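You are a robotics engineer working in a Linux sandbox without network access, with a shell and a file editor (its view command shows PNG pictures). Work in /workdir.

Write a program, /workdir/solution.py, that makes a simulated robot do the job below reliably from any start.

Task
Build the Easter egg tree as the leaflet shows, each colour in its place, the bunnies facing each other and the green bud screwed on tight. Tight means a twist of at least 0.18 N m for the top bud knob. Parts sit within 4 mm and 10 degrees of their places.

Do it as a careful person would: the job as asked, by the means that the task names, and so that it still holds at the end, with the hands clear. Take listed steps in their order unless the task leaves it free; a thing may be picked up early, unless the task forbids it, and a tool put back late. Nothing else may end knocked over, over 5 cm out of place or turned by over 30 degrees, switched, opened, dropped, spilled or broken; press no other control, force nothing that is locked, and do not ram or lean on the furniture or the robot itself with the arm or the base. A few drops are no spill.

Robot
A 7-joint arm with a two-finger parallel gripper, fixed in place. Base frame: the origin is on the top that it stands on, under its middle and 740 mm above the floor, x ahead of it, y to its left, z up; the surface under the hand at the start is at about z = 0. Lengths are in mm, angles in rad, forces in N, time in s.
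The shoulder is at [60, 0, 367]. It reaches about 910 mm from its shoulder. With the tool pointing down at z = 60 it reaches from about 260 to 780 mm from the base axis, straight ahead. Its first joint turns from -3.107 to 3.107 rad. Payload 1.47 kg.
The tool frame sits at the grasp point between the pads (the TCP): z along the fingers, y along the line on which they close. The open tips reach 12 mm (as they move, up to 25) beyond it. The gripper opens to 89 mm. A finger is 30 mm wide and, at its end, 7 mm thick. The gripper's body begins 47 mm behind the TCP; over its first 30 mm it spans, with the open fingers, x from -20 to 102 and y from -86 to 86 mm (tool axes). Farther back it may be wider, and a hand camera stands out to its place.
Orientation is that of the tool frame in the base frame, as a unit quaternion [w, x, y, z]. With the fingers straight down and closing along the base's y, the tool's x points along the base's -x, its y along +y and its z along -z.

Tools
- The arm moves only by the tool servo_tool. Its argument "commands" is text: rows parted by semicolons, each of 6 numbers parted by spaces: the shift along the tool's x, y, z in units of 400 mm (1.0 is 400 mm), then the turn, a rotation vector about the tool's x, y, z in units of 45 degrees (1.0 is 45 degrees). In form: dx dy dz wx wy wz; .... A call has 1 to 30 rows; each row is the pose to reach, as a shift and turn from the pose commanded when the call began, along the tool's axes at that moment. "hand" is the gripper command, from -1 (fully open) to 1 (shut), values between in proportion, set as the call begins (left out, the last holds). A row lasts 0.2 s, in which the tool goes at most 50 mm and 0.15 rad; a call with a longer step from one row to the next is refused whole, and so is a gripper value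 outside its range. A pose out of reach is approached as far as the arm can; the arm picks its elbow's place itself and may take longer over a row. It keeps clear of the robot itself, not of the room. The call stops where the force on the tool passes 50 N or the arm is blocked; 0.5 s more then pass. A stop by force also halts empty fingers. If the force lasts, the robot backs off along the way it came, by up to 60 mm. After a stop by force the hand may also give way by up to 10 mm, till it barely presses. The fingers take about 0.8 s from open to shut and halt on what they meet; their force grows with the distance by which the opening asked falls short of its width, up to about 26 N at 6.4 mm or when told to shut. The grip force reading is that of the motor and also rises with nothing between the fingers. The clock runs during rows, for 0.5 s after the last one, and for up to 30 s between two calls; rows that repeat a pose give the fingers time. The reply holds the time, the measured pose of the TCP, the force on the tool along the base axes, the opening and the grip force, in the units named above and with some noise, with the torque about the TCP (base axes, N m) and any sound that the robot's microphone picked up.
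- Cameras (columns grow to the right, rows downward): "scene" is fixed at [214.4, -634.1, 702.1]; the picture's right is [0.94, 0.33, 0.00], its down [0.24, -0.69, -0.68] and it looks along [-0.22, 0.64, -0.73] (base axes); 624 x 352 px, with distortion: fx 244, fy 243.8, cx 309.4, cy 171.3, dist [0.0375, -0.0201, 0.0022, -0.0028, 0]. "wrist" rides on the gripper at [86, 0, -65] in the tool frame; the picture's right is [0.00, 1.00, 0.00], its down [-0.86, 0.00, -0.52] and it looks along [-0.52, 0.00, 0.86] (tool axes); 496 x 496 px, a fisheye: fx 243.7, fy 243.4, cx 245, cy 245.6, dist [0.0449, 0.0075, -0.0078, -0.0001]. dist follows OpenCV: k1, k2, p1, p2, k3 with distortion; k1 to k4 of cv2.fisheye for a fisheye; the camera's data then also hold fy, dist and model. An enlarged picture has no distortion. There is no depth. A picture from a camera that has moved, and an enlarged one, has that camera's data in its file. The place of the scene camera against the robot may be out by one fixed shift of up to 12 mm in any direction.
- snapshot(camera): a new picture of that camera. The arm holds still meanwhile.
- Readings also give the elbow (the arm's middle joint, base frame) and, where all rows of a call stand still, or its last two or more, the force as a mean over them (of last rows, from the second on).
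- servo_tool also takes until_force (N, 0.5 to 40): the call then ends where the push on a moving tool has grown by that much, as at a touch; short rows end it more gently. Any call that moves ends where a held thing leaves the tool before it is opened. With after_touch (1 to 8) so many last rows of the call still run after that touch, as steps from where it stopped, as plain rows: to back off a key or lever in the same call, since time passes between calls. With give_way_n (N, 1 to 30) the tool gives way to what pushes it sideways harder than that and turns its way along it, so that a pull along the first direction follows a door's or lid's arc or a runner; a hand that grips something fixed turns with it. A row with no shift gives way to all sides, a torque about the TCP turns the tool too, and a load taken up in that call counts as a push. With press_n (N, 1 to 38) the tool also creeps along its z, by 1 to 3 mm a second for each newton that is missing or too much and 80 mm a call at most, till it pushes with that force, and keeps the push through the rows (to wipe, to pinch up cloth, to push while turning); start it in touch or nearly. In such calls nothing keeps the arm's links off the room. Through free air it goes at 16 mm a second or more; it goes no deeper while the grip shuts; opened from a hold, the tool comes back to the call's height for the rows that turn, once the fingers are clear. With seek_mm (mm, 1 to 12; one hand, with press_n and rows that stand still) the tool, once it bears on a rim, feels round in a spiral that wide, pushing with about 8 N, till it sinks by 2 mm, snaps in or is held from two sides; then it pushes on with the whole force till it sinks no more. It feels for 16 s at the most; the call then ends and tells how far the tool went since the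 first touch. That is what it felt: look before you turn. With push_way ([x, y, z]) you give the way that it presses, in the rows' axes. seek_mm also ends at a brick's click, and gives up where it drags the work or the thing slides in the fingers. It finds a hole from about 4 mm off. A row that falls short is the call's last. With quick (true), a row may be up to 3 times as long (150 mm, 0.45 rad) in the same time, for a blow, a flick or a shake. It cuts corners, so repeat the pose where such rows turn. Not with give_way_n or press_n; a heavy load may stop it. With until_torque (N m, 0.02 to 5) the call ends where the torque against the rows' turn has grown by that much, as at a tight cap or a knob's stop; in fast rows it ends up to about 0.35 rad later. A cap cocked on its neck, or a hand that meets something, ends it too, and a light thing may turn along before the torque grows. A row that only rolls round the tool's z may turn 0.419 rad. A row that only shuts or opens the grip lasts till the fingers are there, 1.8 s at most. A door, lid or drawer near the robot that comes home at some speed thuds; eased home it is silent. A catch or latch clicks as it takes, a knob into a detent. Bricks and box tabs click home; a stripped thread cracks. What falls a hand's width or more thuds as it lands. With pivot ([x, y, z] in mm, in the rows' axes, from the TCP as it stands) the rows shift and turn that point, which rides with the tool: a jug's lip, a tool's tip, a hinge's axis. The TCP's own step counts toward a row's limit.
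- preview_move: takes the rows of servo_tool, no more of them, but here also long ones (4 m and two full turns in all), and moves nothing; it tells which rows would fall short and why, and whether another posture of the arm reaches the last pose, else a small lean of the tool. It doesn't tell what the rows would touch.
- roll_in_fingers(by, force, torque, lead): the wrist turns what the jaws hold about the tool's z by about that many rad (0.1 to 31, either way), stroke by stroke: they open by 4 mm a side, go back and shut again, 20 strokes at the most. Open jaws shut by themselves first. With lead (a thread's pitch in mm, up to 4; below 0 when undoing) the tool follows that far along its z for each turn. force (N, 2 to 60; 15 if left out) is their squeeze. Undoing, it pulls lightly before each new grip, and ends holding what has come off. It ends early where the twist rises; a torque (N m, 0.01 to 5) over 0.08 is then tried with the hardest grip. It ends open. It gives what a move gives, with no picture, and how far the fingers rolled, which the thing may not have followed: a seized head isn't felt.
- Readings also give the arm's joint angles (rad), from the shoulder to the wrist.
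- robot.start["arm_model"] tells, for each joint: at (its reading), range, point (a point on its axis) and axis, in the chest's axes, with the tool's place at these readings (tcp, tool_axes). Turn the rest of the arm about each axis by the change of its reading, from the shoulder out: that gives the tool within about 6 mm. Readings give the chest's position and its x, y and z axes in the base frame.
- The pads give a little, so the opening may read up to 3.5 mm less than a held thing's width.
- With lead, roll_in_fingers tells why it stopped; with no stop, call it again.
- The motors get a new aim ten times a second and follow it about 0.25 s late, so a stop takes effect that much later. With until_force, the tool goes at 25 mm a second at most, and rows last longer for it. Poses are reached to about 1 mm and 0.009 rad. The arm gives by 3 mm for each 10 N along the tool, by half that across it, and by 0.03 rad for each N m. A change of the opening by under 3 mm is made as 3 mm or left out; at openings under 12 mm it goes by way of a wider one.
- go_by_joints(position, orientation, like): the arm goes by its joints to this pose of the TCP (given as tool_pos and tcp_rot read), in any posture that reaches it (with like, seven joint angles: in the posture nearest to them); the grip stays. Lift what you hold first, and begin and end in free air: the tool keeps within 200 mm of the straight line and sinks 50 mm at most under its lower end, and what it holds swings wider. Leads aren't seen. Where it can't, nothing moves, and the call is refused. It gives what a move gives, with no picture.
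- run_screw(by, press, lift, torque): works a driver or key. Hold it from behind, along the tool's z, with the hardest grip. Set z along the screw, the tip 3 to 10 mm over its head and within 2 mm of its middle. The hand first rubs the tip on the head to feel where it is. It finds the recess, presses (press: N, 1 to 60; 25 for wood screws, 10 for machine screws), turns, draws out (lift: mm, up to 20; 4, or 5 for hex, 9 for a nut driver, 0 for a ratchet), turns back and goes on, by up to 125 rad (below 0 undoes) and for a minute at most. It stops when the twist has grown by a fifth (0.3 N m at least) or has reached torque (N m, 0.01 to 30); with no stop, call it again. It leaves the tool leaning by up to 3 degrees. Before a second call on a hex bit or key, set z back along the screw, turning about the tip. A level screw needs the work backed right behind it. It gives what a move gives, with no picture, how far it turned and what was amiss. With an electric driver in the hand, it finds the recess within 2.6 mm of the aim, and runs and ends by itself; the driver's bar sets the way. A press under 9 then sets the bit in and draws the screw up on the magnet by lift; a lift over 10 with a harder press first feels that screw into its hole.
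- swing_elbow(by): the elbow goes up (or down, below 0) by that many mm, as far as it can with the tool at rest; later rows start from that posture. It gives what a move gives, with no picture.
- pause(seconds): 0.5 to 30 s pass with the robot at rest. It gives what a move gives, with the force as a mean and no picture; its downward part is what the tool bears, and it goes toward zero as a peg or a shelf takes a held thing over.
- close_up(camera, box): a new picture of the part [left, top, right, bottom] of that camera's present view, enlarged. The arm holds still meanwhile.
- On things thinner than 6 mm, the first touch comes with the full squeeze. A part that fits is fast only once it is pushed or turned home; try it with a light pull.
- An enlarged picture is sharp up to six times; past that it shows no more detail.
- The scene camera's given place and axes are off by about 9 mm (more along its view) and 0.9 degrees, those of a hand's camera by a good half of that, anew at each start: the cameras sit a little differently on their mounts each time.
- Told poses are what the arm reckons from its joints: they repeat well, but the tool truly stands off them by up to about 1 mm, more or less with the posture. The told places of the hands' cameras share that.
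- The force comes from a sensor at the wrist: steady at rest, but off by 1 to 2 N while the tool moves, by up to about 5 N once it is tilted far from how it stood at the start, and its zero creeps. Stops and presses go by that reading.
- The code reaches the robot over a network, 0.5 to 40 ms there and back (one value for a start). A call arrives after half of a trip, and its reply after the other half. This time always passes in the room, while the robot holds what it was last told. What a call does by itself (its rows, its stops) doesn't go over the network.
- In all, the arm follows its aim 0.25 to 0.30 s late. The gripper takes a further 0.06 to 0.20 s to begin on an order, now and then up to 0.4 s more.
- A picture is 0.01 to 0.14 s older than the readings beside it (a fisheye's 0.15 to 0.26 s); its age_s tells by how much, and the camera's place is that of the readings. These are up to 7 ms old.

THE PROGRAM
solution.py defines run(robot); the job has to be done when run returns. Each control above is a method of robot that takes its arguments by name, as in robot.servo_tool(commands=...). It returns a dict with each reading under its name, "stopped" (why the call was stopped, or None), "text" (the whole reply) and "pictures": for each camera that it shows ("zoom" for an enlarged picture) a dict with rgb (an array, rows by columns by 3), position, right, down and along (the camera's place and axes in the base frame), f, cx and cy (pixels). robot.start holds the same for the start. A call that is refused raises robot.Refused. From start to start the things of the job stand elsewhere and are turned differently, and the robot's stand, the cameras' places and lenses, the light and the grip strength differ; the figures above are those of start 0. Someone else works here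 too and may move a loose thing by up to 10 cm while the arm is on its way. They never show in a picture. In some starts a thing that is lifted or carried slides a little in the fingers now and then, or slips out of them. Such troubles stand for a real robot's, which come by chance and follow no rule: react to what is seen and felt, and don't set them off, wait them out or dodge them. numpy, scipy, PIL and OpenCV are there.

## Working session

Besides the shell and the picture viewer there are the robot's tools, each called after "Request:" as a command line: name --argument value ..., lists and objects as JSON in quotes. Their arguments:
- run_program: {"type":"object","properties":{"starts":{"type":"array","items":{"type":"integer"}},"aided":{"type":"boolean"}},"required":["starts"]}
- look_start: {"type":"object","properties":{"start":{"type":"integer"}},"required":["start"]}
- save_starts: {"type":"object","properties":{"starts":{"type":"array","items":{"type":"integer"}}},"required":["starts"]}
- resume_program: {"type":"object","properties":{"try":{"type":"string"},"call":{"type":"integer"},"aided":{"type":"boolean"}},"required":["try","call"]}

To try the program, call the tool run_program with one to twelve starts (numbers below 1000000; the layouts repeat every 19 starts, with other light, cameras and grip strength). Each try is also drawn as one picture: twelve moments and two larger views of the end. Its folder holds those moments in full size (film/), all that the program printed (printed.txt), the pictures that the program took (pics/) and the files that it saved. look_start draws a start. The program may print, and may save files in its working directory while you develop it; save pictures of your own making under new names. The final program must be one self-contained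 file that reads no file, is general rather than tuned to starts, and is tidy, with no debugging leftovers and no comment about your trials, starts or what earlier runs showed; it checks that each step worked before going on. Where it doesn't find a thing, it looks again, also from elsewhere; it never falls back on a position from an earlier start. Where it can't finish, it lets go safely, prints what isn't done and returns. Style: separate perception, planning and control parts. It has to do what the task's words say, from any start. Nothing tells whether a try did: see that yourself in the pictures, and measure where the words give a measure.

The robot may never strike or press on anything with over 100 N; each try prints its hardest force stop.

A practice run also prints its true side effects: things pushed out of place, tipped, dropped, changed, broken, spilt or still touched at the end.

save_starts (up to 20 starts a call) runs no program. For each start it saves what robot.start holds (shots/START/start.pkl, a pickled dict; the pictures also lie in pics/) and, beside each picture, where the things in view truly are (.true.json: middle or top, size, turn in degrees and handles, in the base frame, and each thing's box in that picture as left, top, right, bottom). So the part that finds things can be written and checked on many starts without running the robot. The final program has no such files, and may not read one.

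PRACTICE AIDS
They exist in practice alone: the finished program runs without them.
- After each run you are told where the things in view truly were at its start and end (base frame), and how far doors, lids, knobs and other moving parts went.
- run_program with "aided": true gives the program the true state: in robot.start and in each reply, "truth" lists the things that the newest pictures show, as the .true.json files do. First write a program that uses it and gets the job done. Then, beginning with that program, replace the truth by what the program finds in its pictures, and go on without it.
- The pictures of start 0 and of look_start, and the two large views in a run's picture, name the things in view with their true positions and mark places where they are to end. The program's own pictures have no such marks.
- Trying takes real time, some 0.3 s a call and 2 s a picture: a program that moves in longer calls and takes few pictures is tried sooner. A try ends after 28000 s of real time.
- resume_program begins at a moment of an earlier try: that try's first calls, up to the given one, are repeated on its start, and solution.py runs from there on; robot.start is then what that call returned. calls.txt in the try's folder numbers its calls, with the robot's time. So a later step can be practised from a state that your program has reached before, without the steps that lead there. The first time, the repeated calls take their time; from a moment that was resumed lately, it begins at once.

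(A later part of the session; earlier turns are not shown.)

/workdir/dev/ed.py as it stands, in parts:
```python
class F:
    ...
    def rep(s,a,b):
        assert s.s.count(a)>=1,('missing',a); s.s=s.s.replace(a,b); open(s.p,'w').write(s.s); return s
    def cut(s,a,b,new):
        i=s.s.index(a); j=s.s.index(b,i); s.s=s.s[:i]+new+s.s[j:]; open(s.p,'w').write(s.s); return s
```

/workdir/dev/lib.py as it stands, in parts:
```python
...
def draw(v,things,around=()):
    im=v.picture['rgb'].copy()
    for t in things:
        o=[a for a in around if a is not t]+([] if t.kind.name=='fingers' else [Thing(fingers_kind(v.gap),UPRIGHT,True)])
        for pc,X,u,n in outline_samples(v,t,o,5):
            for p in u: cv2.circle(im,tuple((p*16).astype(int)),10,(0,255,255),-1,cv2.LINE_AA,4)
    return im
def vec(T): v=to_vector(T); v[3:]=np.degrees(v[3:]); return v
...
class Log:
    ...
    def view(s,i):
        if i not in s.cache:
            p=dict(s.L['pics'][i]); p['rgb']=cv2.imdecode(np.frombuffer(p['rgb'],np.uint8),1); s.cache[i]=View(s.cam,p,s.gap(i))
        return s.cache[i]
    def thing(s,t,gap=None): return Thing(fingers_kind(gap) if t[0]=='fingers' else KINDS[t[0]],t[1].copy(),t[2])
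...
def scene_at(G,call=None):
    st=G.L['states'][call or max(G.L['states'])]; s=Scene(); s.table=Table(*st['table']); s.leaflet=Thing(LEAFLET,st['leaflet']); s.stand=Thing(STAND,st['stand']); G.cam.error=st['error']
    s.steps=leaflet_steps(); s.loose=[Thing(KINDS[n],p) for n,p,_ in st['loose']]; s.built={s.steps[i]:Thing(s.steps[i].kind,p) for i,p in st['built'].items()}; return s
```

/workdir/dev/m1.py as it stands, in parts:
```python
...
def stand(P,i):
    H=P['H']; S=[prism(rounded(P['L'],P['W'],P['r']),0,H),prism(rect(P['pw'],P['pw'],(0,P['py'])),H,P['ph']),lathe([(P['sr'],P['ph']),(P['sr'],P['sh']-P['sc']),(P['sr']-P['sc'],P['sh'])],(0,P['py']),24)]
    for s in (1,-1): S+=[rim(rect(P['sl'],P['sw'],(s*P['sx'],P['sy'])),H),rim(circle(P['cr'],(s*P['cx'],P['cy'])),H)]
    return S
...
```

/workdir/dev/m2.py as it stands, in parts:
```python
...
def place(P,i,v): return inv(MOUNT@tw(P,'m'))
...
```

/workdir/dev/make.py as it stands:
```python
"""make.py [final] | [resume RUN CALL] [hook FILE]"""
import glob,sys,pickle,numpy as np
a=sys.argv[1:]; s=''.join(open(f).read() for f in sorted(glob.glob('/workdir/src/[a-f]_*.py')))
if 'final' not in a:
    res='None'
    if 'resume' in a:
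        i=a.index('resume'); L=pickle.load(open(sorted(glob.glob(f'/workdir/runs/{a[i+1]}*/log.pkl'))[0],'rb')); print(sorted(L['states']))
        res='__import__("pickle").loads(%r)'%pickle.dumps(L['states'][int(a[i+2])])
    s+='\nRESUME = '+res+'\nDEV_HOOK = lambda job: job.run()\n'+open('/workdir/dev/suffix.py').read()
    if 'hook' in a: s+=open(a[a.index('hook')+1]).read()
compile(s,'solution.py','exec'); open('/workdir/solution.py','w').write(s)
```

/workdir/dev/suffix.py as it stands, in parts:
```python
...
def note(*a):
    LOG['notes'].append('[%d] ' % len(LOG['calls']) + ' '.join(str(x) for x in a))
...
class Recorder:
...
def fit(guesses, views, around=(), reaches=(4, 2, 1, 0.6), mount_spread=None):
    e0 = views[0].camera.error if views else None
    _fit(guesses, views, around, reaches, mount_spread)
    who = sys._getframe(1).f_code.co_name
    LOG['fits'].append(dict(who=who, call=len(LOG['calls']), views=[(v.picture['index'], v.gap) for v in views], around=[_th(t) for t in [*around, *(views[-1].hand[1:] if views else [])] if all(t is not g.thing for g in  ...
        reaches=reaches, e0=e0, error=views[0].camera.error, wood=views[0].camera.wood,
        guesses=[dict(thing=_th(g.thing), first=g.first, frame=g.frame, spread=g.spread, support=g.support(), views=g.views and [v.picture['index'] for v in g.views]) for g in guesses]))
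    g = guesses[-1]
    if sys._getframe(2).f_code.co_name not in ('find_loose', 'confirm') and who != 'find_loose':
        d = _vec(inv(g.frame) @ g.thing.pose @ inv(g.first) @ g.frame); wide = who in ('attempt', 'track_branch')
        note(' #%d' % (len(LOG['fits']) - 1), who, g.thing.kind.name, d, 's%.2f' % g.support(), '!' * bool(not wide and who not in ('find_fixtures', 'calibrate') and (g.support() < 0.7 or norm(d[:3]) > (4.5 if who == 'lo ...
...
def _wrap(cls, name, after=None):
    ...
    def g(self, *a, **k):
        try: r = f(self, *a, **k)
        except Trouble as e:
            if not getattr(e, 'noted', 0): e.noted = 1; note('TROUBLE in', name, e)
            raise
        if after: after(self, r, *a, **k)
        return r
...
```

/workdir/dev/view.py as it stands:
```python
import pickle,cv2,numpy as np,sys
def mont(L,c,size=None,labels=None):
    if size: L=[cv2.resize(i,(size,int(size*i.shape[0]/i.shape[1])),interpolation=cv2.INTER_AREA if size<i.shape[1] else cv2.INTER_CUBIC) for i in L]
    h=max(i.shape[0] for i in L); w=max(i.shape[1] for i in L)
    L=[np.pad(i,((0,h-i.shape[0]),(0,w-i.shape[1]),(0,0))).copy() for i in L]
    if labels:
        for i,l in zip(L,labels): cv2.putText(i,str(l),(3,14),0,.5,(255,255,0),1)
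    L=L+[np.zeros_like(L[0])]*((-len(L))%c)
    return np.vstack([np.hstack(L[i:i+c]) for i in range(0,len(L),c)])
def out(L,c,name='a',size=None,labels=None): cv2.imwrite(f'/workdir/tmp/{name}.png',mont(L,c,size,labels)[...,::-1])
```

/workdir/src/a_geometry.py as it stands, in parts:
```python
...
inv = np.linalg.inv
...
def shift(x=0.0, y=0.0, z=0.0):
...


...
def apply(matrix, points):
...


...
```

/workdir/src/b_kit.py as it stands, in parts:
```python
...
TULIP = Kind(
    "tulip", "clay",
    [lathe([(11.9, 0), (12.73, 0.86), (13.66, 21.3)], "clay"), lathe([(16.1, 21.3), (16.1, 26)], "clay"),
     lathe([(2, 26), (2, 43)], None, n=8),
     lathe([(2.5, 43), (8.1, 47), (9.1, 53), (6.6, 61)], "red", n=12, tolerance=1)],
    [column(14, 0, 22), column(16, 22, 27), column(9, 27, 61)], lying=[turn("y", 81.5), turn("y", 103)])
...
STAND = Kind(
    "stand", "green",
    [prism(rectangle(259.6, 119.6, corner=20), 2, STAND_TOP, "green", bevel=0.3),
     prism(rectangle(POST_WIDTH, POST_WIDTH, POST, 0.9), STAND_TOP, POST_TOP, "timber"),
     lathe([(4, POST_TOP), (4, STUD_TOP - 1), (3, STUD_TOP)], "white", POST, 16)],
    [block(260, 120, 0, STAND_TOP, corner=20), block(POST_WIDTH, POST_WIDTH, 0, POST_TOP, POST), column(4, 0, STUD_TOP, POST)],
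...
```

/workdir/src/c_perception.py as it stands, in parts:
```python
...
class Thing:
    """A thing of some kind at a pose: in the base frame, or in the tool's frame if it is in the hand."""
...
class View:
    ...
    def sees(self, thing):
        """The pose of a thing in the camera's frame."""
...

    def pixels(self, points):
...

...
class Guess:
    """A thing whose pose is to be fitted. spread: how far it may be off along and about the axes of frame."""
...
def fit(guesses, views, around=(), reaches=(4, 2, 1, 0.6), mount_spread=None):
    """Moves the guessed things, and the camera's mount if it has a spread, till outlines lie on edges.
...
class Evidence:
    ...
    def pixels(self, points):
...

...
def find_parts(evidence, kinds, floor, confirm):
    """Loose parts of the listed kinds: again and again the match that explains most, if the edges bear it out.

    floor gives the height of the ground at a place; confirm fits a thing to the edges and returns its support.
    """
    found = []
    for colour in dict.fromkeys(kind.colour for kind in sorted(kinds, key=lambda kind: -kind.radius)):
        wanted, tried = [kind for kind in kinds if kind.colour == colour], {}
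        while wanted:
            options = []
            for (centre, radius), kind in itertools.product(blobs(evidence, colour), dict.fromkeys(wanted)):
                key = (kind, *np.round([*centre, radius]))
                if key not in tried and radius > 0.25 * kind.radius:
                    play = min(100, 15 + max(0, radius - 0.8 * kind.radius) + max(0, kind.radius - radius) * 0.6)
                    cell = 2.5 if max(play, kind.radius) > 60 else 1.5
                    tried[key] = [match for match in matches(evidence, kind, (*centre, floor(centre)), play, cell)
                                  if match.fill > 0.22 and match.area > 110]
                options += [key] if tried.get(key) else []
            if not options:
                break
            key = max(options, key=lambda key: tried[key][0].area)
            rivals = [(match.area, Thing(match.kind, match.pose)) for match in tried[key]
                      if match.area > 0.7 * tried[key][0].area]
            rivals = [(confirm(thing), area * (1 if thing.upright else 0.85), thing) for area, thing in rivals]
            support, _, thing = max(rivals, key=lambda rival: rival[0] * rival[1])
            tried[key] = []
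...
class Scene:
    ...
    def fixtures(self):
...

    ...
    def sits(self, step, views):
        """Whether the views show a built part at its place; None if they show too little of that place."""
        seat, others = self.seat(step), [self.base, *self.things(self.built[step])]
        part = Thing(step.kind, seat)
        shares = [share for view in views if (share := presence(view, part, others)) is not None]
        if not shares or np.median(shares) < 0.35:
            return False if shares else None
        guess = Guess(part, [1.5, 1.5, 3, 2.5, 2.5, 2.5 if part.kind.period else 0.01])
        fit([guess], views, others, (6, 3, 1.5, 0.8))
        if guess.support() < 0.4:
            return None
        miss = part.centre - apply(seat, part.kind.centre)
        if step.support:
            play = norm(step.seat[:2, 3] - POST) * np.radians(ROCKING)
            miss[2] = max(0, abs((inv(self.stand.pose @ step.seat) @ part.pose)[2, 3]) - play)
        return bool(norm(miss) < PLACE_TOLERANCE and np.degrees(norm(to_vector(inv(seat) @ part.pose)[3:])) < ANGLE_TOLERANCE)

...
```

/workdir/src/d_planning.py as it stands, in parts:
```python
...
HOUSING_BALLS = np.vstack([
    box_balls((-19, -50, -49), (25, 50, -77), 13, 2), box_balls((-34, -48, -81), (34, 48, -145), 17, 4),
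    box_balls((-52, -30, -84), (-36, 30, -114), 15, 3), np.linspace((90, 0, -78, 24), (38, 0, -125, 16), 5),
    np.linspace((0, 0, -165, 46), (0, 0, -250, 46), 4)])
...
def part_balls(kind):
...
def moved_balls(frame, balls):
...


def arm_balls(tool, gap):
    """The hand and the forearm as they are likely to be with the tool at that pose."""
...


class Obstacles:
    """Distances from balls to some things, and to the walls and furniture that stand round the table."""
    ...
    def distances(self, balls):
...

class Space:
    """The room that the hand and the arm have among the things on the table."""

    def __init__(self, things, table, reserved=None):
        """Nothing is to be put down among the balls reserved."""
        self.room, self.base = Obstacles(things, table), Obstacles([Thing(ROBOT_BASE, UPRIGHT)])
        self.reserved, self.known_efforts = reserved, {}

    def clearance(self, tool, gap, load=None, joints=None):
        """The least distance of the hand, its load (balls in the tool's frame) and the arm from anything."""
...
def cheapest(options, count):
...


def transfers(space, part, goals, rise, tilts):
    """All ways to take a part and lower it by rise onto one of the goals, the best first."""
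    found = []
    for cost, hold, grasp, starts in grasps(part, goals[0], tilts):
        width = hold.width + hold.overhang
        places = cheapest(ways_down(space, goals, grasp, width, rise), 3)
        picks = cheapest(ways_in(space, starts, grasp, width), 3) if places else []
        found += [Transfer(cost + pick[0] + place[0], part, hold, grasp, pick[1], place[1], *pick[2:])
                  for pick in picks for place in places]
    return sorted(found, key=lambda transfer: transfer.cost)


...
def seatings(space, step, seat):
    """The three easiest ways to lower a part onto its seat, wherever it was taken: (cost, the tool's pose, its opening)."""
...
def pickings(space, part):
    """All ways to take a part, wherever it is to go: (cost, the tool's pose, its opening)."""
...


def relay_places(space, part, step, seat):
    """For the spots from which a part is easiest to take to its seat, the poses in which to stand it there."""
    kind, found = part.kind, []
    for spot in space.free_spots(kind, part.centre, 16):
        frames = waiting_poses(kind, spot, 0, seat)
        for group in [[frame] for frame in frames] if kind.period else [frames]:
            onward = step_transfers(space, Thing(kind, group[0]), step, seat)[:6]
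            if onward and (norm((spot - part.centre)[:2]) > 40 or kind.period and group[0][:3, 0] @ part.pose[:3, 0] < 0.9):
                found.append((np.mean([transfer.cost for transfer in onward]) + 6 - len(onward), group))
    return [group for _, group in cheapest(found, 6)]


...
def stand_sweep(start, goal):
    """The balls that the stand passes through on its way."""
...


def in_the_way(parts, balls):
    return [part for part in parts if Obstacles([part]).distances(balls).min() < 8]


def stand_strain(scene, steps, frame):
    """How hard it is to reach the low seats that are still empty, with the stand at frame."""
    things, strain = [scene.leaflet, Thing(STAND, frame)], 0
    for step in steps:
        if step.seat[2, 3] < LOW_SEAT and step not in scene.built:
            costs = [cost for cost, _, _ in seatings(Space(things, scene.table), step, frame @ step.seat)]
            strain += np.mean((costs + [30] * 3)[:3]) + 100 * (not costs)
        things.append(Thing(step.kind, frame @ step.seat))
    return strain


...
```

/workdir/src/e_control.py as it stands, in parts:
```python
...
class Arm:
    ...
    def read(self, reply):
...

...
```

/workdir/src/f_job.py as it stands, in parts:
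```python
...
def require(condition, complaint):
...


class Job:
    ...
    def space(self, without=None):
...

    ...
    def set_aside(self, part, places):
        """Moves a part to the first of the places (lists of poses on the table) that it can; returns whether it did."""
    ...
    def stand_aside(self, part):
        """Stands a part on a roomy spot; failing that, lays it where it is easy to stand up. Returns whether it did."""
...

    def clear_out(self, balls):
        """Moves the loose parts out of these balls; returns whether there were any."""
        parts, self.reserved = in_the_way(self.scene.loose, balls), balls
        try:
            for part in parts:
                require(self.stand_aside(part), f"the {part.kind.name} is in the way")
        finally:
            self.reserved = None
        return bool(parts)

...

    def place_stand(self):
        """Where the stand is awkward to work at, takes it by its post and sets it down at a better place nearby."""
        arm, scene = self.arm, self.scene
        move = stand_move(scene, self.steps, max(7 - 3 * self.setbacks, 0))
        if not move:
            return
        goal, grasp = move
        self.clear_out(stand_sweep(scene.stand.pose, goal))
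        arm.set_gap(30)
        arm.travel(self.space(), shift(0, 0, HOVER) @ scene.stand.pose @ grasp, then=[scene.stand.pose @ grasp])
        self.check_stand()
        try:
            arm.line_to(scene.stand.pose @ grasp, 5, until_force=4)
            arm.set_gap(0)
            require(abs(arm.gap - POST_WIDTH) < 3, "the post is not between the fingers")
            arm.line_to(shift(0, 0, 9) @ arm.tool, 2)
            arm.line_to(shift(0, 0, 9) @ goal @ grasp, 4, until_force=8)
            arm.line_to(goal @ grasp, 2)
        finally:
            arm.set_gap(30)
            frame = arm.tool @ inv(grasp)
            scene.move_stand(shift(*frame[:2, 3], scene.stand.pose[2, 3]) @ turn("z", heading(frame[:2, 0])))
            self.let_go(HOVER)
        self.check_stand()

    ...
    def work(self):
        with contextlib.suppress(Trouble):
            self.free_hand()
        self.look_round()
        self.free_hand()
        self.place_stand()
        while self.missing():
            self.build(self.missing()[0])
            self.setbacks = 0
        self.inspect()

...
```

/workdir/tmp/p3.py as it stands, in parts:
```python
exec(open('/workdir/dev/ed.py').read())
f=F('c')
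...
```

```bash
cd /workdir; python3 - <<'EOF'
exec(open('/workdir/dev/ed.py').read())
F('d').rep('''def transfers(space, part, goals, rise, tilts):''','''def typical_cost(options):
    """The mean cost of the three cheapest options, with a high price for each that is lacking."""
    return np.mean(([option[0] for option in cheapest(options, 3)] + [30] * 3)[:3])


def transfers(space, part, goals, rise, tilts):''').rep('''            costs = [cost for cost, _, _ in seatings(Space(things, scene.table), step, frame @ step.seat)]
            strain += np.mean((costs + [30] * 3)[:3]) + 100 * (not costs)''','''            ways = seatings(Space(things, scene.table), step, frame @ step.seat)
            strain += typical_cost(ways) + 100 * (not ways)''').rep('''def relay_places(''','''def hemmed_in(scene, steps):
    """The loose parts that will be much harder to take when their turn comes, as the tree will stand in the way."""
    found, around_stand = [], moved_balls(scene.stand.pose, part_balls(STAND)) + [0, 0, 0, 170]
    for part in in_the_way(scene.loose, around_stand):
        turn_of = max(i for i, step in enumerate(steps) if step.kind is part.kind)
        tree = [Thing(step.kind, scene.stand.pose @ step.seat) for step in steps[:turn_of] if step not in scene.built]
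        later = typical_cost(pickings(Space(scene.fixtures() + tree, scene.table), part))
        if later > 8 and later > typical_cost(pickings(Space(scene.fixtures(), scene.table), part)) + 4:
            found.append(part)
    return found


def relay_places(''').rep('''def in_the_way(parts, balls):
    return [part for part in parts if Obstacles([part]).distances(balls).min() < 8]


''','').rep('''class Space:
''','''def in_the_way(parts, balls):
    return [part for part in parts if Obstacles([part]).distances(balls).min() < 8]


class Space:
''')
F('f').cut('    def clear_out(self, balls):','    def place_stand(self):','''    def clear_out(self, balls, parts):
        """Moves those of the parts that are among these balls away; returns whether it moved any."""
        self.reserved = balls
        try:
            return sum(self.stand_aside(part) for part in in_the_way(parts, balls)) > 0
        finally:
            self.reserved = None

    def clear_way(self, ways, parts):
        """Moves parts away from one of the ways (cost, the tool's pose, its opening); returns whether it moved any."""
        rooms = [(cost, np.r_[arm_balls(tool, gap), moved_balls(shift(0, 0, 40) @ tool, HOUSING_BALLS)])
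                 for cost, tool, gap in cheapest(ways, 30)]
        rooms = [(cost + 4 * count, balls) for cost, balls in rooms if (count := len(in_the_way(parts, balls)))]
        return any(self.clear_out(balls, parts) for _, balls in cheapest(rooms, 6))

    def make_way(self, step, parts):
        """Clears the way to a seat, or puts one of the parts where it is easier to take, or clears the way to one."""
        scene, seat = self.scene, self.scene.seat(step)
        bare = Space(scene.fixtures(), scene.table)
        if not seatings(self.space(), step, seat):
            return self.clear_way(seatings(bare, step, seat), scene.loose)
        return (any(self.set_aside(part, relay_places(self.space(part), part, step, seat)) if part.upright
                    else self.stand_aside(part) for part in parts)
                or any(self.clear_way(pickings(bare, part), [other for other in scene.loose if other is not part])
                       for part in parts))

''').rep('''        self.clear_out(stand_sweep(scene.stand.pose, goal))
''','''        path = stand_sweep(scene.stand.pose, goal)
        self.clear_out(path, scene.loose)
        require(not in_the_way(scene.loose, path), "something is in the stand's way")
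''').rep('''        self.place_stand()
''','''        self.place_stand()
        for part in hemmed_in(self.scene, self.steps):
            self.stand_aside(part)
''')
F('c').rep('''        guess = Guess(part, [1.5, 1.5, 3, 2.5, 2.5, 2.5 if part.kind.period else 0.01])
        fit([guess], views, others, (6, 3, 1.5, 0.8))
        if guess.support() < 0.4:
            return None
''','''        options = []
        for play, reaches, handicap in ((0.2, (2, 0.8), 0), (1, (6, 3, 1.5, 0.8), 0.1)):
            guess = Guess(Thing(step.kind, seat), play * np.array([1.5, 1.5, 3, 2.5, 2.5, 2.5 if step.kind.period else 0.01]))
            fit([guess], views, others, reaches)
            options.append((guess.support() - handicap, guess.thing))
        support, part = max(options, key=lambda option: option[0])
        if support < 0.35:
            return None
''')
EOF
cat dev/ed.py; cat > tmp/e21.py <<'EOF'
exec(open('/workdir/dev/lib.py').read())
for r in sys.argv[1:]:
    G=Log(r); ks=sorted(G.L['states']); s=scene_at(G,ks[0]); t=time.time()
    print(r,[p.kind.name for p in hemmed_in(s,s.steps)],round(time.time()-t),flush=True)
G=Log('050_start8')
for n in (367,414,461):
    f=G.fits[n]; s=scene_at(G,976); views=[G.view(i) for i,_ in f['views']]
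    print([s.sits(st,views) for st in s.steps[:4]])
    for st in s.steps[:4]:
        old=st.seat; st.seat=shift(0,0,-8)@old; print(s.sits(st,views),end=' '); st.seat=old
EOF
python3 tmp/e21.py 050_start16 037_start4 037_start7 050_start8
```

```text
class F:
    def __init__(s,c):
        import glob; s.p=glob.glob(f'/workdir/src/{c}_*.py')[0]; s.s=open(s.p).read()
    def rep(s,a,b):
        assert s.s.count(a)>=1,('missing',a); s.s=s.s.replace(a,b); open(s.p,'w').write(s.s); return s
    def cut(s,a,b,new):
        i=s.s.index(a); j=s.s.index(b,i); s.s=s.s[:i]+new+s.s[j:]; open(s.p,'w').write(s.s); return s
050_start16 ['blue egg'] 12
037_start4 ['yellow egg'] 14
037_start7 [] 9
050_start8 [] 11
[True, False, True, True]
False True False False [True, False, True, True]
False True False False [True, False, True, True]
False True False False 
```

```bash
cd /workdir; cat > tmp/e22.py <<'EOF'
exec(open('/workdir/dev/lib.py').read())
G=Log('050_start8'); f=G.fits[367]; s=scene_at(G,976); views=[G.view(i) for i,_ in f['views']]
_fit=fit; ims=[]
def fit(g,v,o,r):
    _fit(g,v,o,r); print(vec(inv(g[0].first)@g[0].thing.pose),round(g[0].support(),2),list(g[0].tally.values()))
    for k in (1,5):
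        im=draw(v[k],[g[0].thing],o); c=v[k].pixels(apply(v[k].sees(g[0].thing),TULIP.centre)).astype(int); ims.append(im[c[1]-40:c[1]+40,c[0]-40:c[0]+40])
s.sits(s.steps[1],views); st=s.steps[1]; st.seat=shift(0,0,-8)@st.seat; s.sits(st,views)
out(ims,4,'a',320)
EOF
python3 tmp/e22.py
```

```text
[-0.11  0.08  0.81  0.19 -0.09  0.  ] 0.82 [(np.int64(12), 16), (np.int64(25), 27), (np.int64(2), 4), (np.int64(5), 10), (np.int64(9), 9), (np.int64(10), 13), (0, 0), (0, 0), (np.int64(4), 5), (np.int64(8), 8)]
[ 0.24  2.04  4.81  3.66 -1.98  0.  ] 0.92 [(np.int64(13), 16), (np.int64(27), 27), (np.int64(2), 4), (np.int64(7), 8), (np.int64(7), 8), (np.int64(14), 14), (0, 0), (0, 0), (np.int64(3), 3), (np.int64(7), 7)]
[-0.12  0.29  0.36  0.14  0.1   0.  ] 0.75 [(np.int64(15), 16), (np.int64(25), 27), (np.int64(2), 5), (np.int64(8), 10), (np.int64(6), 7), (np.int64(6), 12), (0, 0), (0, 0), (np.int64(2), 5), (np.int64(5), 10)]
[-0.66  0.61  2.55 -0.53  1.55  0.  ] 0.77 [(np.int64(14), 16), (np.int64(23), 27), (np.int64(2), 5), (np.int64(10), 11), (np.int64(6), 6), (np.int64(9), 12), (0, 0), (0, 0), (np.int64(3), 6), (np.int64(5), 10)]
```

View /workdir/tmp/a.png

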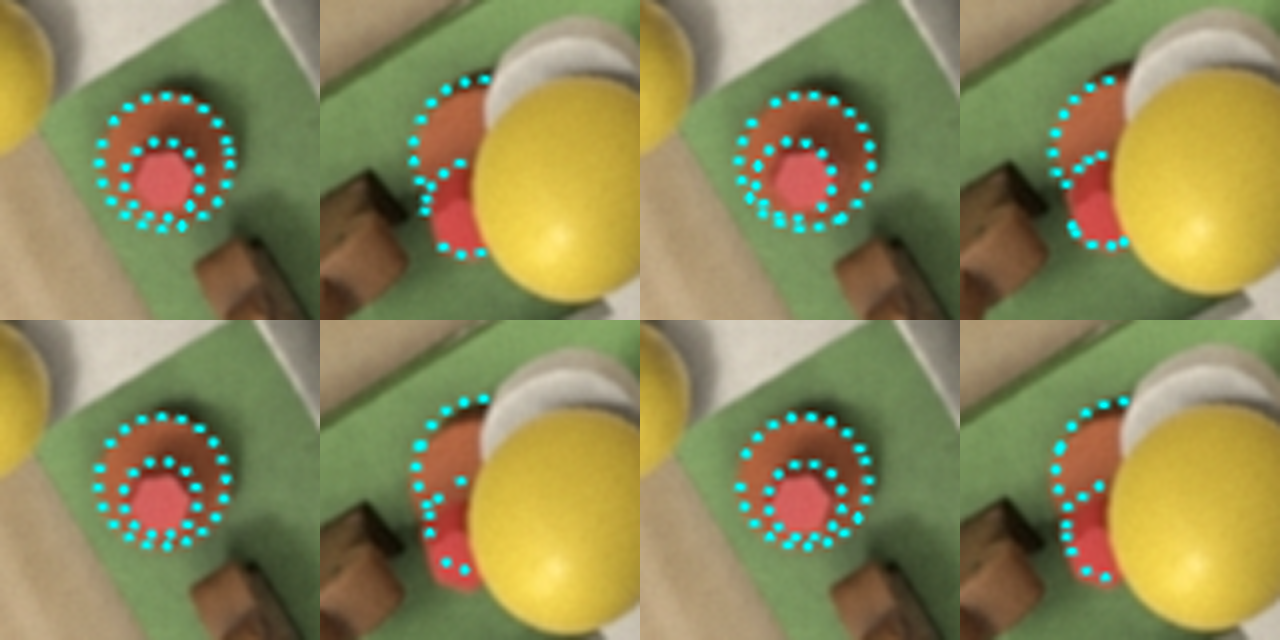

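```bash
cd /workdir; python3 - <<'EOF'
exec(open('/workdir/dev/ed.py').read())
F('c').rep("(6, 3, 1.5, 0.8), 0.1))","(6, 3, 1.5, 0.8), 0.2))").rep('''        if support < 0.35:
            return None''','''        if support < 0.3:
            return None''').rep('''        """Whether the views show a built part at its place; None if they show too little of that place."""''','''        """Whether the views show a built part at its place; None if they show too little of that place.

        It counts as out of place only if another pose fits clearly better.
        """''')
EOF
sed -i "s/wide = who in ('attempt', 'track_branch')/wide = who in ('attempt', 'track_branch', 'sits')/" dev/suffix.py
cat >> dev/suffix.py <<'EOF'
_wrap(Scene, 'sits', lambda s, r, step, v: r is not True and note('SITS', step.kind.name, r, '!' * (r is False)))
EOF
python3 dev/make.py
```

```text
(no output)
```

Request:
run_program --starts '[16,15,18,0,1,3,6,7]'

```text
start 16: the program ran to its end; ended at 1612 s after 1038 calls; force stops 0; side effects: none; picture: runs/052_start16/film.png
truly, at the start (base frame, mm): tree stand middle [250.0, -102.0, 97.0], turned -108.0 degrees; short trunk sleeve middle [207.0, 408.0, 11.0], turned 122.0 degrees; long branch middle [406.0, -62.0, 12.0], turned 77.0 degrees; painted egg middle [621.0, -260.0, 21.0], turned 63.0 degrees; painted egg middle [167.0, -412.0, 21.0], turned 80.0 degrees; painted egg middle [116.0, -150.0, 21.0], turned -82.0 degrees; painted egg middle [99.0, -492.0, 21.0], turned 8.0 degrees; long trunk sleeve middle [401.0, 144.0, 25.0], turned 173.0 degrees; medium branch middle [68.0, 279.0, 12.0], turned -89.0 degrees; painted egg middle [297.0, -570.0, 21.0], turned -113.0 degrees; painted egg middle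 [471.0, -228.0, 21.0], turned 172.0 degrees; long trunk sleeve middle [156.0, 182.0, 25.0], turned 107.0 degrees; short branch middle [238.0, 110.0, 12.0], turned -165.0 degrees; painted egg middle [355.0, -414.0, 21.0], turned 165.0 degrees; painted egg middle [174.0, -307.0, 21.0], turned 65.0 degrees; wooden bunny middle [309.0, -348.0, 38.0], turned -106.0 degrees
truly, at the end (base frame, mm): tree stand middle [250.0, -102.0, 97.0], turned -108.0 degrees; long branch middle [269.0, -108.0, 56.0], turned -108.0 degrees; painted egg middle [251.0, -165.0, 78.0], turned 104.0 degrees; painted egg middle [288.0, -51.0, 78.0], turned -133.0 degrees; painted egg middle [235.0, -211.0, 78.0], turned -86.0 degrees; painted egg middle [303.0, -6.0, 78.0], turned 153.0 degrees; long trunk sleeve middle [269.0, -108.0, 82.0], turned -40.0 degrees; medium branch middle [269.0, -108.0, 118.0], turned 162.0 degrees; painted egg middle [335.0, -130.0, 140.0], turned -87.0 degrees; painted egg middle [203.0, -86.0, 140.0], turned -162.0 degrees; long trunk sleeve middle [269.0, -109.0, 144.0], turned 180.0 degrees; short branch middle [269.0, -108.0, 180.0], turned 72.0 degrees; painted egg middle [287.0, -55.0, 202.0], turned -62.0 degrees; painted egg middle [252.0, -160.0, 202.0], turned 17.0 degrees; wooden bunny middle [245.0, -5.0, 53.0], turned -108.0 degrees; potted wooden tulip middle [204.0, -132.0, 46.0], turned 14.0 degrees
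Setback: a move fell short.
Not done: tightening the bud
1037 calls 294 pics 1015s (robot 611s)

start 15: the program ran to its end; ended at 1430 s after 919 calls; force stops 0; side effects: none; picture: runs/052_start15/film.png
truly, at the start (base frame, mm): tree stand middle [468.0, 38.0, 97.0], turned 12.0 degrees; short trunk sleeve middle [306.0, 432.0, 11.0], turned -5.0 degrees; long branch middle [220.0, 207.0, 12.0], turned 113.0 degrees; painted egg middle [484.0, -215.0, 21.0], turned -49.0 degrees; painted egg middle [250.0, -133.0, 21.0], turned 10.0 degrees; painted egg middle [267.0, 23.0, 21.0], turned 161.0 degrees; painted egg middle [115.0, -261.0, 21.0], turned -12.0 degrees; long trunk sleeve middle [269.0, 607.0, 25.0], turned -6.0 degrees; medium branch middle [162.0, 421.0, 12.0], turned 21.0 degrees; painted egg middle [224.0, -433.0, 21.0], turned 1.0 degrees; painted egg middle [429.0, -354.0, 21.0], turned -101.0 degrees; long trunk sleeve middle [356.0, 390.0, 25.0], turned 1.0 degrees; short branch middle [390.0, 520.0, 12.0], turned 165.0 degrees; painted egg middle [173.0, -155.0, 21.0], turned 49.0 degrees; painted egg middle [168.0, -236.0, 21.0], turned 6.0 degrees; wooden bunny middle [388.0, -103.0, 38.0], turned -75.0 degrees
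truly, at the end (base frame, mm): tree stand middle [468.0, 38.0, 97.0], turned 12.0 degrees; short trunk sleeve middle [464.0, 58.0, 34.0], turned -53.0 degrees; long branch middle [464.0, 58.0, 56.0], turned -168.0 degrees; painted egg middle [405.0, 45.0, 78.0], turned 7.0 degrees; painted egg middle [523.0, 70.0, 78.0], turned 67.0 degrees; painted egg middle [569.0, 80.0, 78.0], turned 126.0 degrees; painted egg middle [358.0, 35.0, 78.0], turned -61.0 degrees; long trunk sleeve middle [465.0, 58.0, 82.0], turned 95.0 degrees; medium branch middle [464.0, 57.0, 118.0], turned -78.0 degrees; painted egg middle [450.0, 125.0, 140.0], turned 59.0 degrees; painted egg middle [479.0, -11.0, 140.0], turned -120.0 degrees; long trunk sleeve middle [464.0, 58.0, 144.0], turned -34.0 degrees; short branch middle [464.0, 58.0, 180.0], turned -168.0 degrees; painted egg middle [518.0, 70.0, 201.0], turned 151.0 degrees; painted egg middle [409.0, 47.0, 201.0], turned -44.0 degrees; wooden bunny middle [386.0, -14.0, 53.0], turned 12.0 degrees
The tree is built and the bud is tight.
917 calls 263 pics 886s (robot 519s)

start 18: the program ran to its end; ended at 1762 s after 1124 calls; force stops 0; side effects: none; picture: runs/052_start18/film.png
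truly, at the start (base frame, mm): tree stand middle [258.0, 5.0, 97.0], turned -79.0 degrees; short trunk sleeve middle [20.0, 286.0, 11.0], turned 64.0 degrees; long branch middle [273.0, 196.0, 12.0], turned -8.0 degrees; painted egg middle [269.0, -313.0, 21.0], turned 142.0 degrees; painted egg middle [563.0, -226.0, 21.0], turned 97.0 degrees; painted egg middle [203.0, -276.0, 21.0], turned -170.0 degrees; painted egg middle [185.0, -439.0, 21.0], turned -29.0 degrees; long trunk sleeve middle [376.0, 455.0, 25.0], turned -60.0 degrees; medium branch middle [280.0, 290.0, 12.0], turned 3.0 degrees; painted egg middle [404.0, -272.0, 21.0], turned -113.0 degrees; painted egg middle [472.0, -116.0, 21.0], turned 118.0 degrees; long trunk sleeve middle [417.0, 259.0, 25.0], turned 20.0 degrees; short branch middle [303.0, 465.0, 12.0], turned -87.0 degrees; painted egg middle [140.0, -274.0, 21.0], turned -165.0 degrees; painted egg middle [401.0, -92.0, 21.0], turned 151.0 degrees; wooden bunny middle [277.0, -227.0, 38.0], turned -108.0 degrees
truly, at the end (base frame, mm): tree stand middle [260.0, 5.0, 97.0], turned -91.0 degrees; short trunk sleeve middle [281.0, 5.0, 34.0], turned -12.0 degrees; long branch middle [281.0, 5.0, 56.0], turned 89.0 degrees; painted egg middle [280.0, -55.0, 78.0], turned 125.0 degrees; painted egg middle [282.0, 65.0, 78.0], turned -128.0 degrees; painted egg middle [279.0, -103.0, 78.0], turned 141.0 degrees; painted egg middle [282.0, 113.0, 78.0], turned 91.0 degrees; long trunk sleeve middle [281.0, 5.0, 82.0], turned -122.0 degrees; medium branch middle [280.0, 5.0, 118.0], turned -1.0 degrees; painted egg middle [350.0, 4.0, 140.0], turned -101.0 degrees; painted egg middle [211.0, 6.0, 140.0], turned 146.0 degrees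; long trunk sleeve middle [280.0, 5.0, 144.0], turned -25.0 degrees; short branch middle [281.0, 5.0, 180.0], turned -91.0 degrees; painted egg middle [280.0, -51.0, 201.0], turned 179.0 degrees; painted egg middle [283.0, 61.0, 201.0], turned -106.0 degrees; wooden bunny middle [228.0, 96.0, 53.0], turned -91.0 degrees
Setback: the white bunny found no way in.
The tree is built and the bud is tight.
1124 calls 316 pics 1100s (robot 653s)

start 0: the program did not end by itself; ended at 84 s after 98 calls; force stops 0; side effects: none; picture: runs/052_start0/film.png
truly, at the start (base frame, mm): tree stand middle [327.0, 129.0, 97.0], turned -94.0 degrees; short trunk sleeve middle [343.0, 615.0, 11.0], turned 166.0 degrees; long branch middle [332.0, 307.0, 12.0], turned 5.0 degrees; painted egg middle [445.0, -327.0, 21.0], turned 27.0 degrees; painted egg middle [506.0, -86.0, 21.0], turned -3.0 degrees; painted egg middle [329.0, -144.0, 21.0], turned -179.0 degrees; painted egg middle [279.0, -253.0, 21.0], turned 52.0 degrees; long trunk sleeve middle [286.0, 494.0, 25.0], turned -123.0 degrees; medium branch middle [355.0, 400.0, 12.0], turned -178.0 degrees; painted egg middle [197.0, -247.0, 21.0], turned -25.0 degrees; painted egg middle [413.0, -214.0, 21.0], turned 49.0 degrees; long trunk sleeve middle [378.0, 484.0, 25.0], turned 126.0 degrees; short branch middle [110.0, 460.0, 12.0], turned 112.0 degrees; painted egg middle [432.0, -38.0, 21.0], turned 165.0 degrees; painted egg middle [62.0, -292.0, 21.0], turned 115.0 degrees; wooden bunny middle [221.0, -134.0, 38.0], turned -65.0 degrees
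truly, at the end (base frame, mm): tree stand middle [327.0, 129.0, 97.0], turned -94.0 degrees; short trunk sleeve middle [343.0, 615.0, 11.0], turned 166.0 degrees; long branch middle [332.0, 307.0, 12.0], turned 5.0 degrees; painted egg middle [445.0, -327.0, 21.0], turned 27.0 degrees; painted egg middle [506.0, -86.0, 21.0], turned -3.0 degrees; painted egg middle [329.0, -144.0, 21.0], turned -179.0 degrees; painted egg middle [279.0, -253.0, 21.0], turned 52.0 degrees; long trunk sleeve middle [286.0, 494.0, 25.0], turned -123.0 degrees; medium branch middle [355.0, 400.0, 12.0], turned -178.0 degrees; painted egg middle [197.0, -247.0, 21.0], turned -25.0 degrees; painted egg middle [413.0, -214.0, 21.0], turned 49.0 degrees; long trunk sleeve middle [378.0, 484.0, 25.0], turned 126.0 degrees; short branch middle [110.0, 460.0, 12.0], turned 112.0 degrees; painted egg middle [432.0, -38.0, 21.0], turned 165.0 degrees; painted egg middle [62.0, -292.0, 21.0], turned 115.0 degrees; wooden bunny middle [221.0, -134.0, 38.0], turned -65.0 degrees

start 1: the program ran to its end; ended at 1892 s after 1220 calls; force stops 0; side effects: none; picture: runs/052_start1/film.png
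truly, at the start (base frame, mm): tree stand middle [277.0, -117.0, 97.0], turned -141.0 degrees; short trunk sleeve middle [602.0, 40.0, 11.0], turned -49.0 degrees; long branch middle [431.0, 29.0, 12.0], turned -55.0 degrees; painted egg middle [-106.0, -401.0, 21.0], turned -71.0 degrees; painted egg middle [156.0, -345.0, 21.0], turned 44.0 degrees; painted egg middle [52.0, -387.0, 21.0], turned 47.0 degrees; painted egg middle [431.0, -454.0, 21.0], turned 109.0 degrees; long trunk sleeve middle [267.0, 194.0, 25.0], turned -43.0 degrees; medium branch middle [529.0, 256.0, 12.0], turned -80.0 degrees; painted egg middle [129.0, -571.0, 21.0], turned 62.0 degrees; painted egg middle [119.0, -224.0, 21.0], turned 82.0 degrees; long trunk sleeve middle [421.0, -126.0, 25.0], turned 14.0 degrees; short branch middle [494.0, 80.0, 12.0], turned -51.0 degrees; painted egg middle [207.0, -516.0, 21.0], turned 30.0 degrees; wooden bunny middle [235.0, -370.0, 38.0], turned -158.0 degrees; potted wooden tulip middle [366.0, -218.0, 31.0], turned -151.0 degrees
truly, at the end (base frame, mm): tree stand middle [322.0, -118.0, 97.0], turned -130.0 degrees; short trunk sleeve middle [338.0, -131.0, 34.0], turned -89.0 degrees; long branch middle [338.0, -130.0, 56.0], turned 50.0 degrees; painted egg middle [299.0, -176.0, 78.0], turned -126.0 degrees; painted egg middle [376.0, -85.0, 78.0], turned 115.0 degrees; painted egg middle [407.0, -48.0, 78.0], turned -174.0 degrees; painted egg middle [268.0, -213.0, 78.0], turned 158.0 degrees; long trunk sleeve middle [338.0, -130.0, 144.0], turned -98.0 degrees; medium branch middle [337.0, -130.0, 118.0], turned 140.0 degrees; painted egg middle [284.0, -85.0, 139.0], turned 113.0 degrees; painted egg middle [391.0, -175.0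, 139.0], turned 119.0 degrees; long trunk sleeve middle [337.0, -131.0, 82.0], turned 139.0 degrees; short branch middle [338.0, -130.0, 180.0], turned 49.0 degrees; painted egg middle [302.0, -172.0, 201.0], turned 117.0 degrees; painted egg middle [375.0, -88.0, 201.0], turned 155.0 degrees; wooden bunny middle [353.0, -26.0, 53.0], turned -130.0 degrees
Setback: the white bunny has slipped out of the hand.
Setback: the pink egg is not where it was.
The tree is built and the bud is tight.
1220 calls 357 pics 1175s (robot 666s)

start 3: the program did not end by itself; ended at 90 s after 100 calls; force stops 0; side effects: none; picture: runs/052_start3/film.png
truly, at the start (base frame, mm): tree stand middle [249.0, 32.0, 97.0], turned -78.0 degrees; short trunk sleeve middle [321.0, 229.0, 11.0], turned 100.0 degrees; long branch middle [432.0, 109.0, 12.0], turned 83.0 degrees; painted egg middle [401.0, -152.0, 21.0], turned -104.0 degrees; painted egg middle [332.0, -451.0, 21.0], turned 93.0 degrees; painted egg middle [299.0, -166.0, 21.0], turned 178.0 degrees; painted egg middle [288.0, -376.0, 21.0], turned -58.0 degrees; long trunk sleeve middle [289.0, 353.0, 25.0], turned -103.0 degrees; medium branch middle [110.0, 385.0, 12.0], turned -17.0 degrees; painted egg middle [221.0, -376.0, 21.0], turned -24.0 degrees; painted egg middle [156.0, -260.0, 21.0], turned -32.0 degrees; long trunk sleeve middle [121.0, 290.0, 25.0], turned -20.0 degrees; short branch middle [291.0, 291.0, 12.0], turned 3.0 degrees; painted egg middle [239.0, -465.0, 21.0], turned 150.0 degrees; painted egg middle [457.0, -140.0, 21.0], turned -77.0 degrees; wooden bunny middle [399.0, -79.0, 38.0], turned -107.0 degrees
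truly, at the end (base frame, mm): tree stand middle [249.0, 32.0, 97.0], turned -78.0 degrees; short trunk sleeve middle [321.0, 229.0, 11.0], turned 100.0 degrees; long branch middle [432.0, 109.0, 12.0], turned 83.0 degrees; painted egg middle [401.0, -152.0, 21.0], turned -104.0 degrees; painted egg middle [332.0, -451.0, 21.0], turned 93.0 degrees; painted egg middle [299.0, -166.0, 21.0], turned 178.0 degrees; painted egg middle [288.0, -376.0, 21.0], turned -58.0 degrees; long trunk sleeve middle [289.0, 353.0, 25.0], turned -103.0 degrees; medium branch middle [110.0, 385.0, 12.0], turned -17.0 degrees; painted egg middle [221.0, -376.0, 21.0], turned -24.0 degrees; painted egg middle [156.0, -260.0, 21.0], turned -32.0 degrees; long trunk sleeve middle [121.0, 290.0, 25.0], turned -20.0 degrees; short branch middle [291.0, 291.0, 12.0], turned 3.0 degrees; painted egg middle [239.0, -465.0, 21.0], turned 150.0 degrees; painted egg middle [457.0, -140.0, 21.0], turned -77.0 degrees; wooden bunny middle [399.0, -79.0, 38.0], turned -107.0 degrees

start 6: the program ran to its end; ended at 1564 s after 1019 calls; force stops 0; side effects: none; picture: runs/052_start6/film.png
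truly, at the start (base frame, mm): tree stand middle [288.0, 30.0, 97.0], turned -102.0 degrees; short trunk sleeve middle [384.0, 519.0, 11.0], turned 168.0 degrees; long branch middle [280.0, 218.0, 12.0], turned -2.0 degrees; painted egg middle [347.0, -218.0, 21.0], turned -162.0 degrees; painted egg middle [507.0, -322.0, 21.0], turned -30.0 degrees; painted egg middle [162.0, -117.0, 21.0], turned -98.0 degrees; painted egg middle [543.0, -12.0, 21.0], turned -115.0 degrees; long trunk sleeve middle [397.0, 308.0, 25.0], turned -28.0 degrees; medium branch middle [216.0, 286.0, 12.0], turned -175.0 degrees; painted egg middle [280.0, -376.0, 21.0], turned 92.0 degrees; painted egg middle [200.0, -384.0, 21.0], turned 68.0 degrees; long trunk sleeve middle [338.0, 369.0, 25.0], turned -81.0 degrees; short branch middle [199.0, 400.0, 12.0], turned 12.0 degrees; painted egg middle [67.0, -177.0, 21.0], turned -68.0 degrees; painted egg middle [196.0, -526.0, 21.0], turned 34.0 degrees; wooden bunny middle [407.0, -203.0, 38.0], turned -109.0 degrees
truly, at the end (base frame, mm): tree stand middle [291.0, -42.0, 97.0], turned -103.0 degrees; short trunk sleeve middle [310.0, -47.0, 34.0], turned -84.0 degrees; long branch middle [311.0, -47.0, 56.0], turned 77.0 degrees; painted egg middle [325.0, 12.0, 78.0], turned -39.0 degrees; painted egg middle [297.0, -105.0, 78.0], turned -88.0 degrees; painted egg middle [335.0, 58.0, 78.0], turned -51.0 degrees; painted egg middle [286.0, -152.0, 78.0], turned -162.0 degrees; long trunk sleeve middle [312.0, -47.0, 144.0], turned -116.0 degrees; medium branch middle [311.0, -47.0, 118.0], turned 167.0 degrees; painted egg middle [243.0, -30.0, 140.0], turned 153.0 degrees; painted egg middle [378.0, -63.0, 139.0], turned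 99.0 degrees; long trunk sleeve middle [311.0, -46.0, 82.0], turned 56.0 degrees; short branch middle [311.0, -47.0, 180.0], turned 76.0 degrees; painted egg middle [325.0, 8.0, 201.0], turned 98.0 degrees; painted egg middle [298.0, -101.0, 201.0], turned -115.0 degrees; wooden bunny middle [278.0, 53.0, 53.0], turned -103.0 degrees
Setback: the stand is not where it was.
The tree is built and the bud is tight.
1019 calls 304 pics 992s (robot 557s)

start 7: the program ran to its end; ended at 1540 s after 990 calls; force stops 0; side effects: none; picture: runs/052_start7/film.png
truly, at the start (base frame, mm): tree stand middle [343.0, 124.0, 97.0], turned -87.0 degrees; short trunk sleeve middle [288.0, 563.0, 11.0], turned -84.0 degrees; long branch middle [310.0, 338.0, 12.0], turned 175.0 degrees; painted egg middle [316.0, -268.0, 21.0], turned 131.0 degrees; painted egg middle [323.0, -83.0, 21.0], turned 64.0 degrees; painted egg middle [375.0, -349.0, 21.0], turned -152.0 degrees; long trunk sleeve middle [52.0, 421.0, 25.0], turned -140.0 degrees; medium branch middle [217.0, 424.0, 12.0], turned -161.0 degrees; painted egg middle [392.0, -281.0, 21.0], turned -148.0 degrees; painted egg middle [487.0, -55.0, 21.0], turned 149.0 degrees; long trunk sleeve middle [440.0, 454.0, 25.0], turned -153.0 degrees; short branch middle [173.0, 593.0, 12.0], turned 2.0 degrees; painted egg middle [153.0, 52.0, 21.0], turned 74.0 degrees; painted egg middle [201.0, -185.0, 21.0], turned -22.0 degrees; wooden bunny middle [382.0, -54.0, 38.0], turned -101.0 degrees; potted wooden tulip middle [473.0, -154.0, 31.0], turned -68.0 degrees
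truly, at the end (base frame, mm): tree stand middle [344.0, 124.0, 97.0], turned -87.0 degrees; short trunk sleeve middle [364.0, 124.0, 34.0], turned -78.0 degrees; long branch middle [364.0, 125.0, 56.0], turned -87.0 degrees; painted egg middle [366.0, 66.0, 78.0], turned 18.0 degrees; painted egg middle [361.0, 185.0, 78.0], turned -103.0 degrees; painted egg middle [369.0, 17.0, 78.0], turned 3.0 degrees; painted egg middle [359.0, 233.0, 78.0], turned -30.0 degrees; long trunk sleeve middle [363.0, 126.0, 144.0], turned 88.0 degrees; medium branch middle [363.0, 125.0, 118.0], turned -178.0 degrees; painted egg middle [293.0, 122.0, 139.0], turned 169.0 degrees; painted egg middle [433.0, 128.0, 139.0], turned 167.0 degrees; long trunk sleeve middle [363.0, 126.0, 82.0], turned 180.0 degrees; short branch middle [364.0, 125.0, 180.0], turned 92.0 degrees; painted egg middle [365.0, 69.0, 201.0], turned -8.0 degrees; painted egg middle [362.0, 181.0, 201.0], turned 144.0 degrees; wooden bunny middle [305.0, 212.0, 53.0], turned -87.0 degrees
The tree is built and the bud is tight.
990 calls 271 pics 985s (robot 593s)
```

```bash
cd /workdir; ls -la runs/052_start0 | head; cat runs/052_start0/printed.txt | tail; tail -3 runs/052_start0/calls.txt | cut -c1-200; tail -3 runs/052_start3/calls.txt | cut -c1-200; free -g; nproc; cat /sys/fs/cgroup/memory.max /sys/fs/cgroup/memory.events /sys/fs/cgroup/memory.peak 2>/dev/null; dmesg 2>/dev/null | tail -3
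```

```text
total 1356
drwxr-xr-x  4 agent agent    4096 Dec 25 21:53 .
drwxr-xr-x 87 agent agent    4096 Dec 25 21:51 ..
-rw-r--r--  1 agent agent    1976 Jan  1  1970 calls.txt
drwxr-xr-x  2 agent agent    4096 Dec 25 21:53 film
-rw-r--r--  1 agent agent 1234511 Jan  1  1970 film.png
drwxr-xr-x  2 agent agent    4096 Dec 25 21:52 pics
-rw-r--r--  1 agent agent       0 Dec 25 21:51 printed.txt
-rw-r--r--  1 agent agent  127791 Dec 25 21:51 solution.py
96 84.0 s snapshot
97 84.0 s close_up
98 84.1 s close_up
98 90.2 s snapshot
99 90.2 s close_up
100 90.3 s close_up
               total        used        free      shared  buff/cache   available
Mem:               3           0           3           0           0           3
Swap:              0           0           0
2
```

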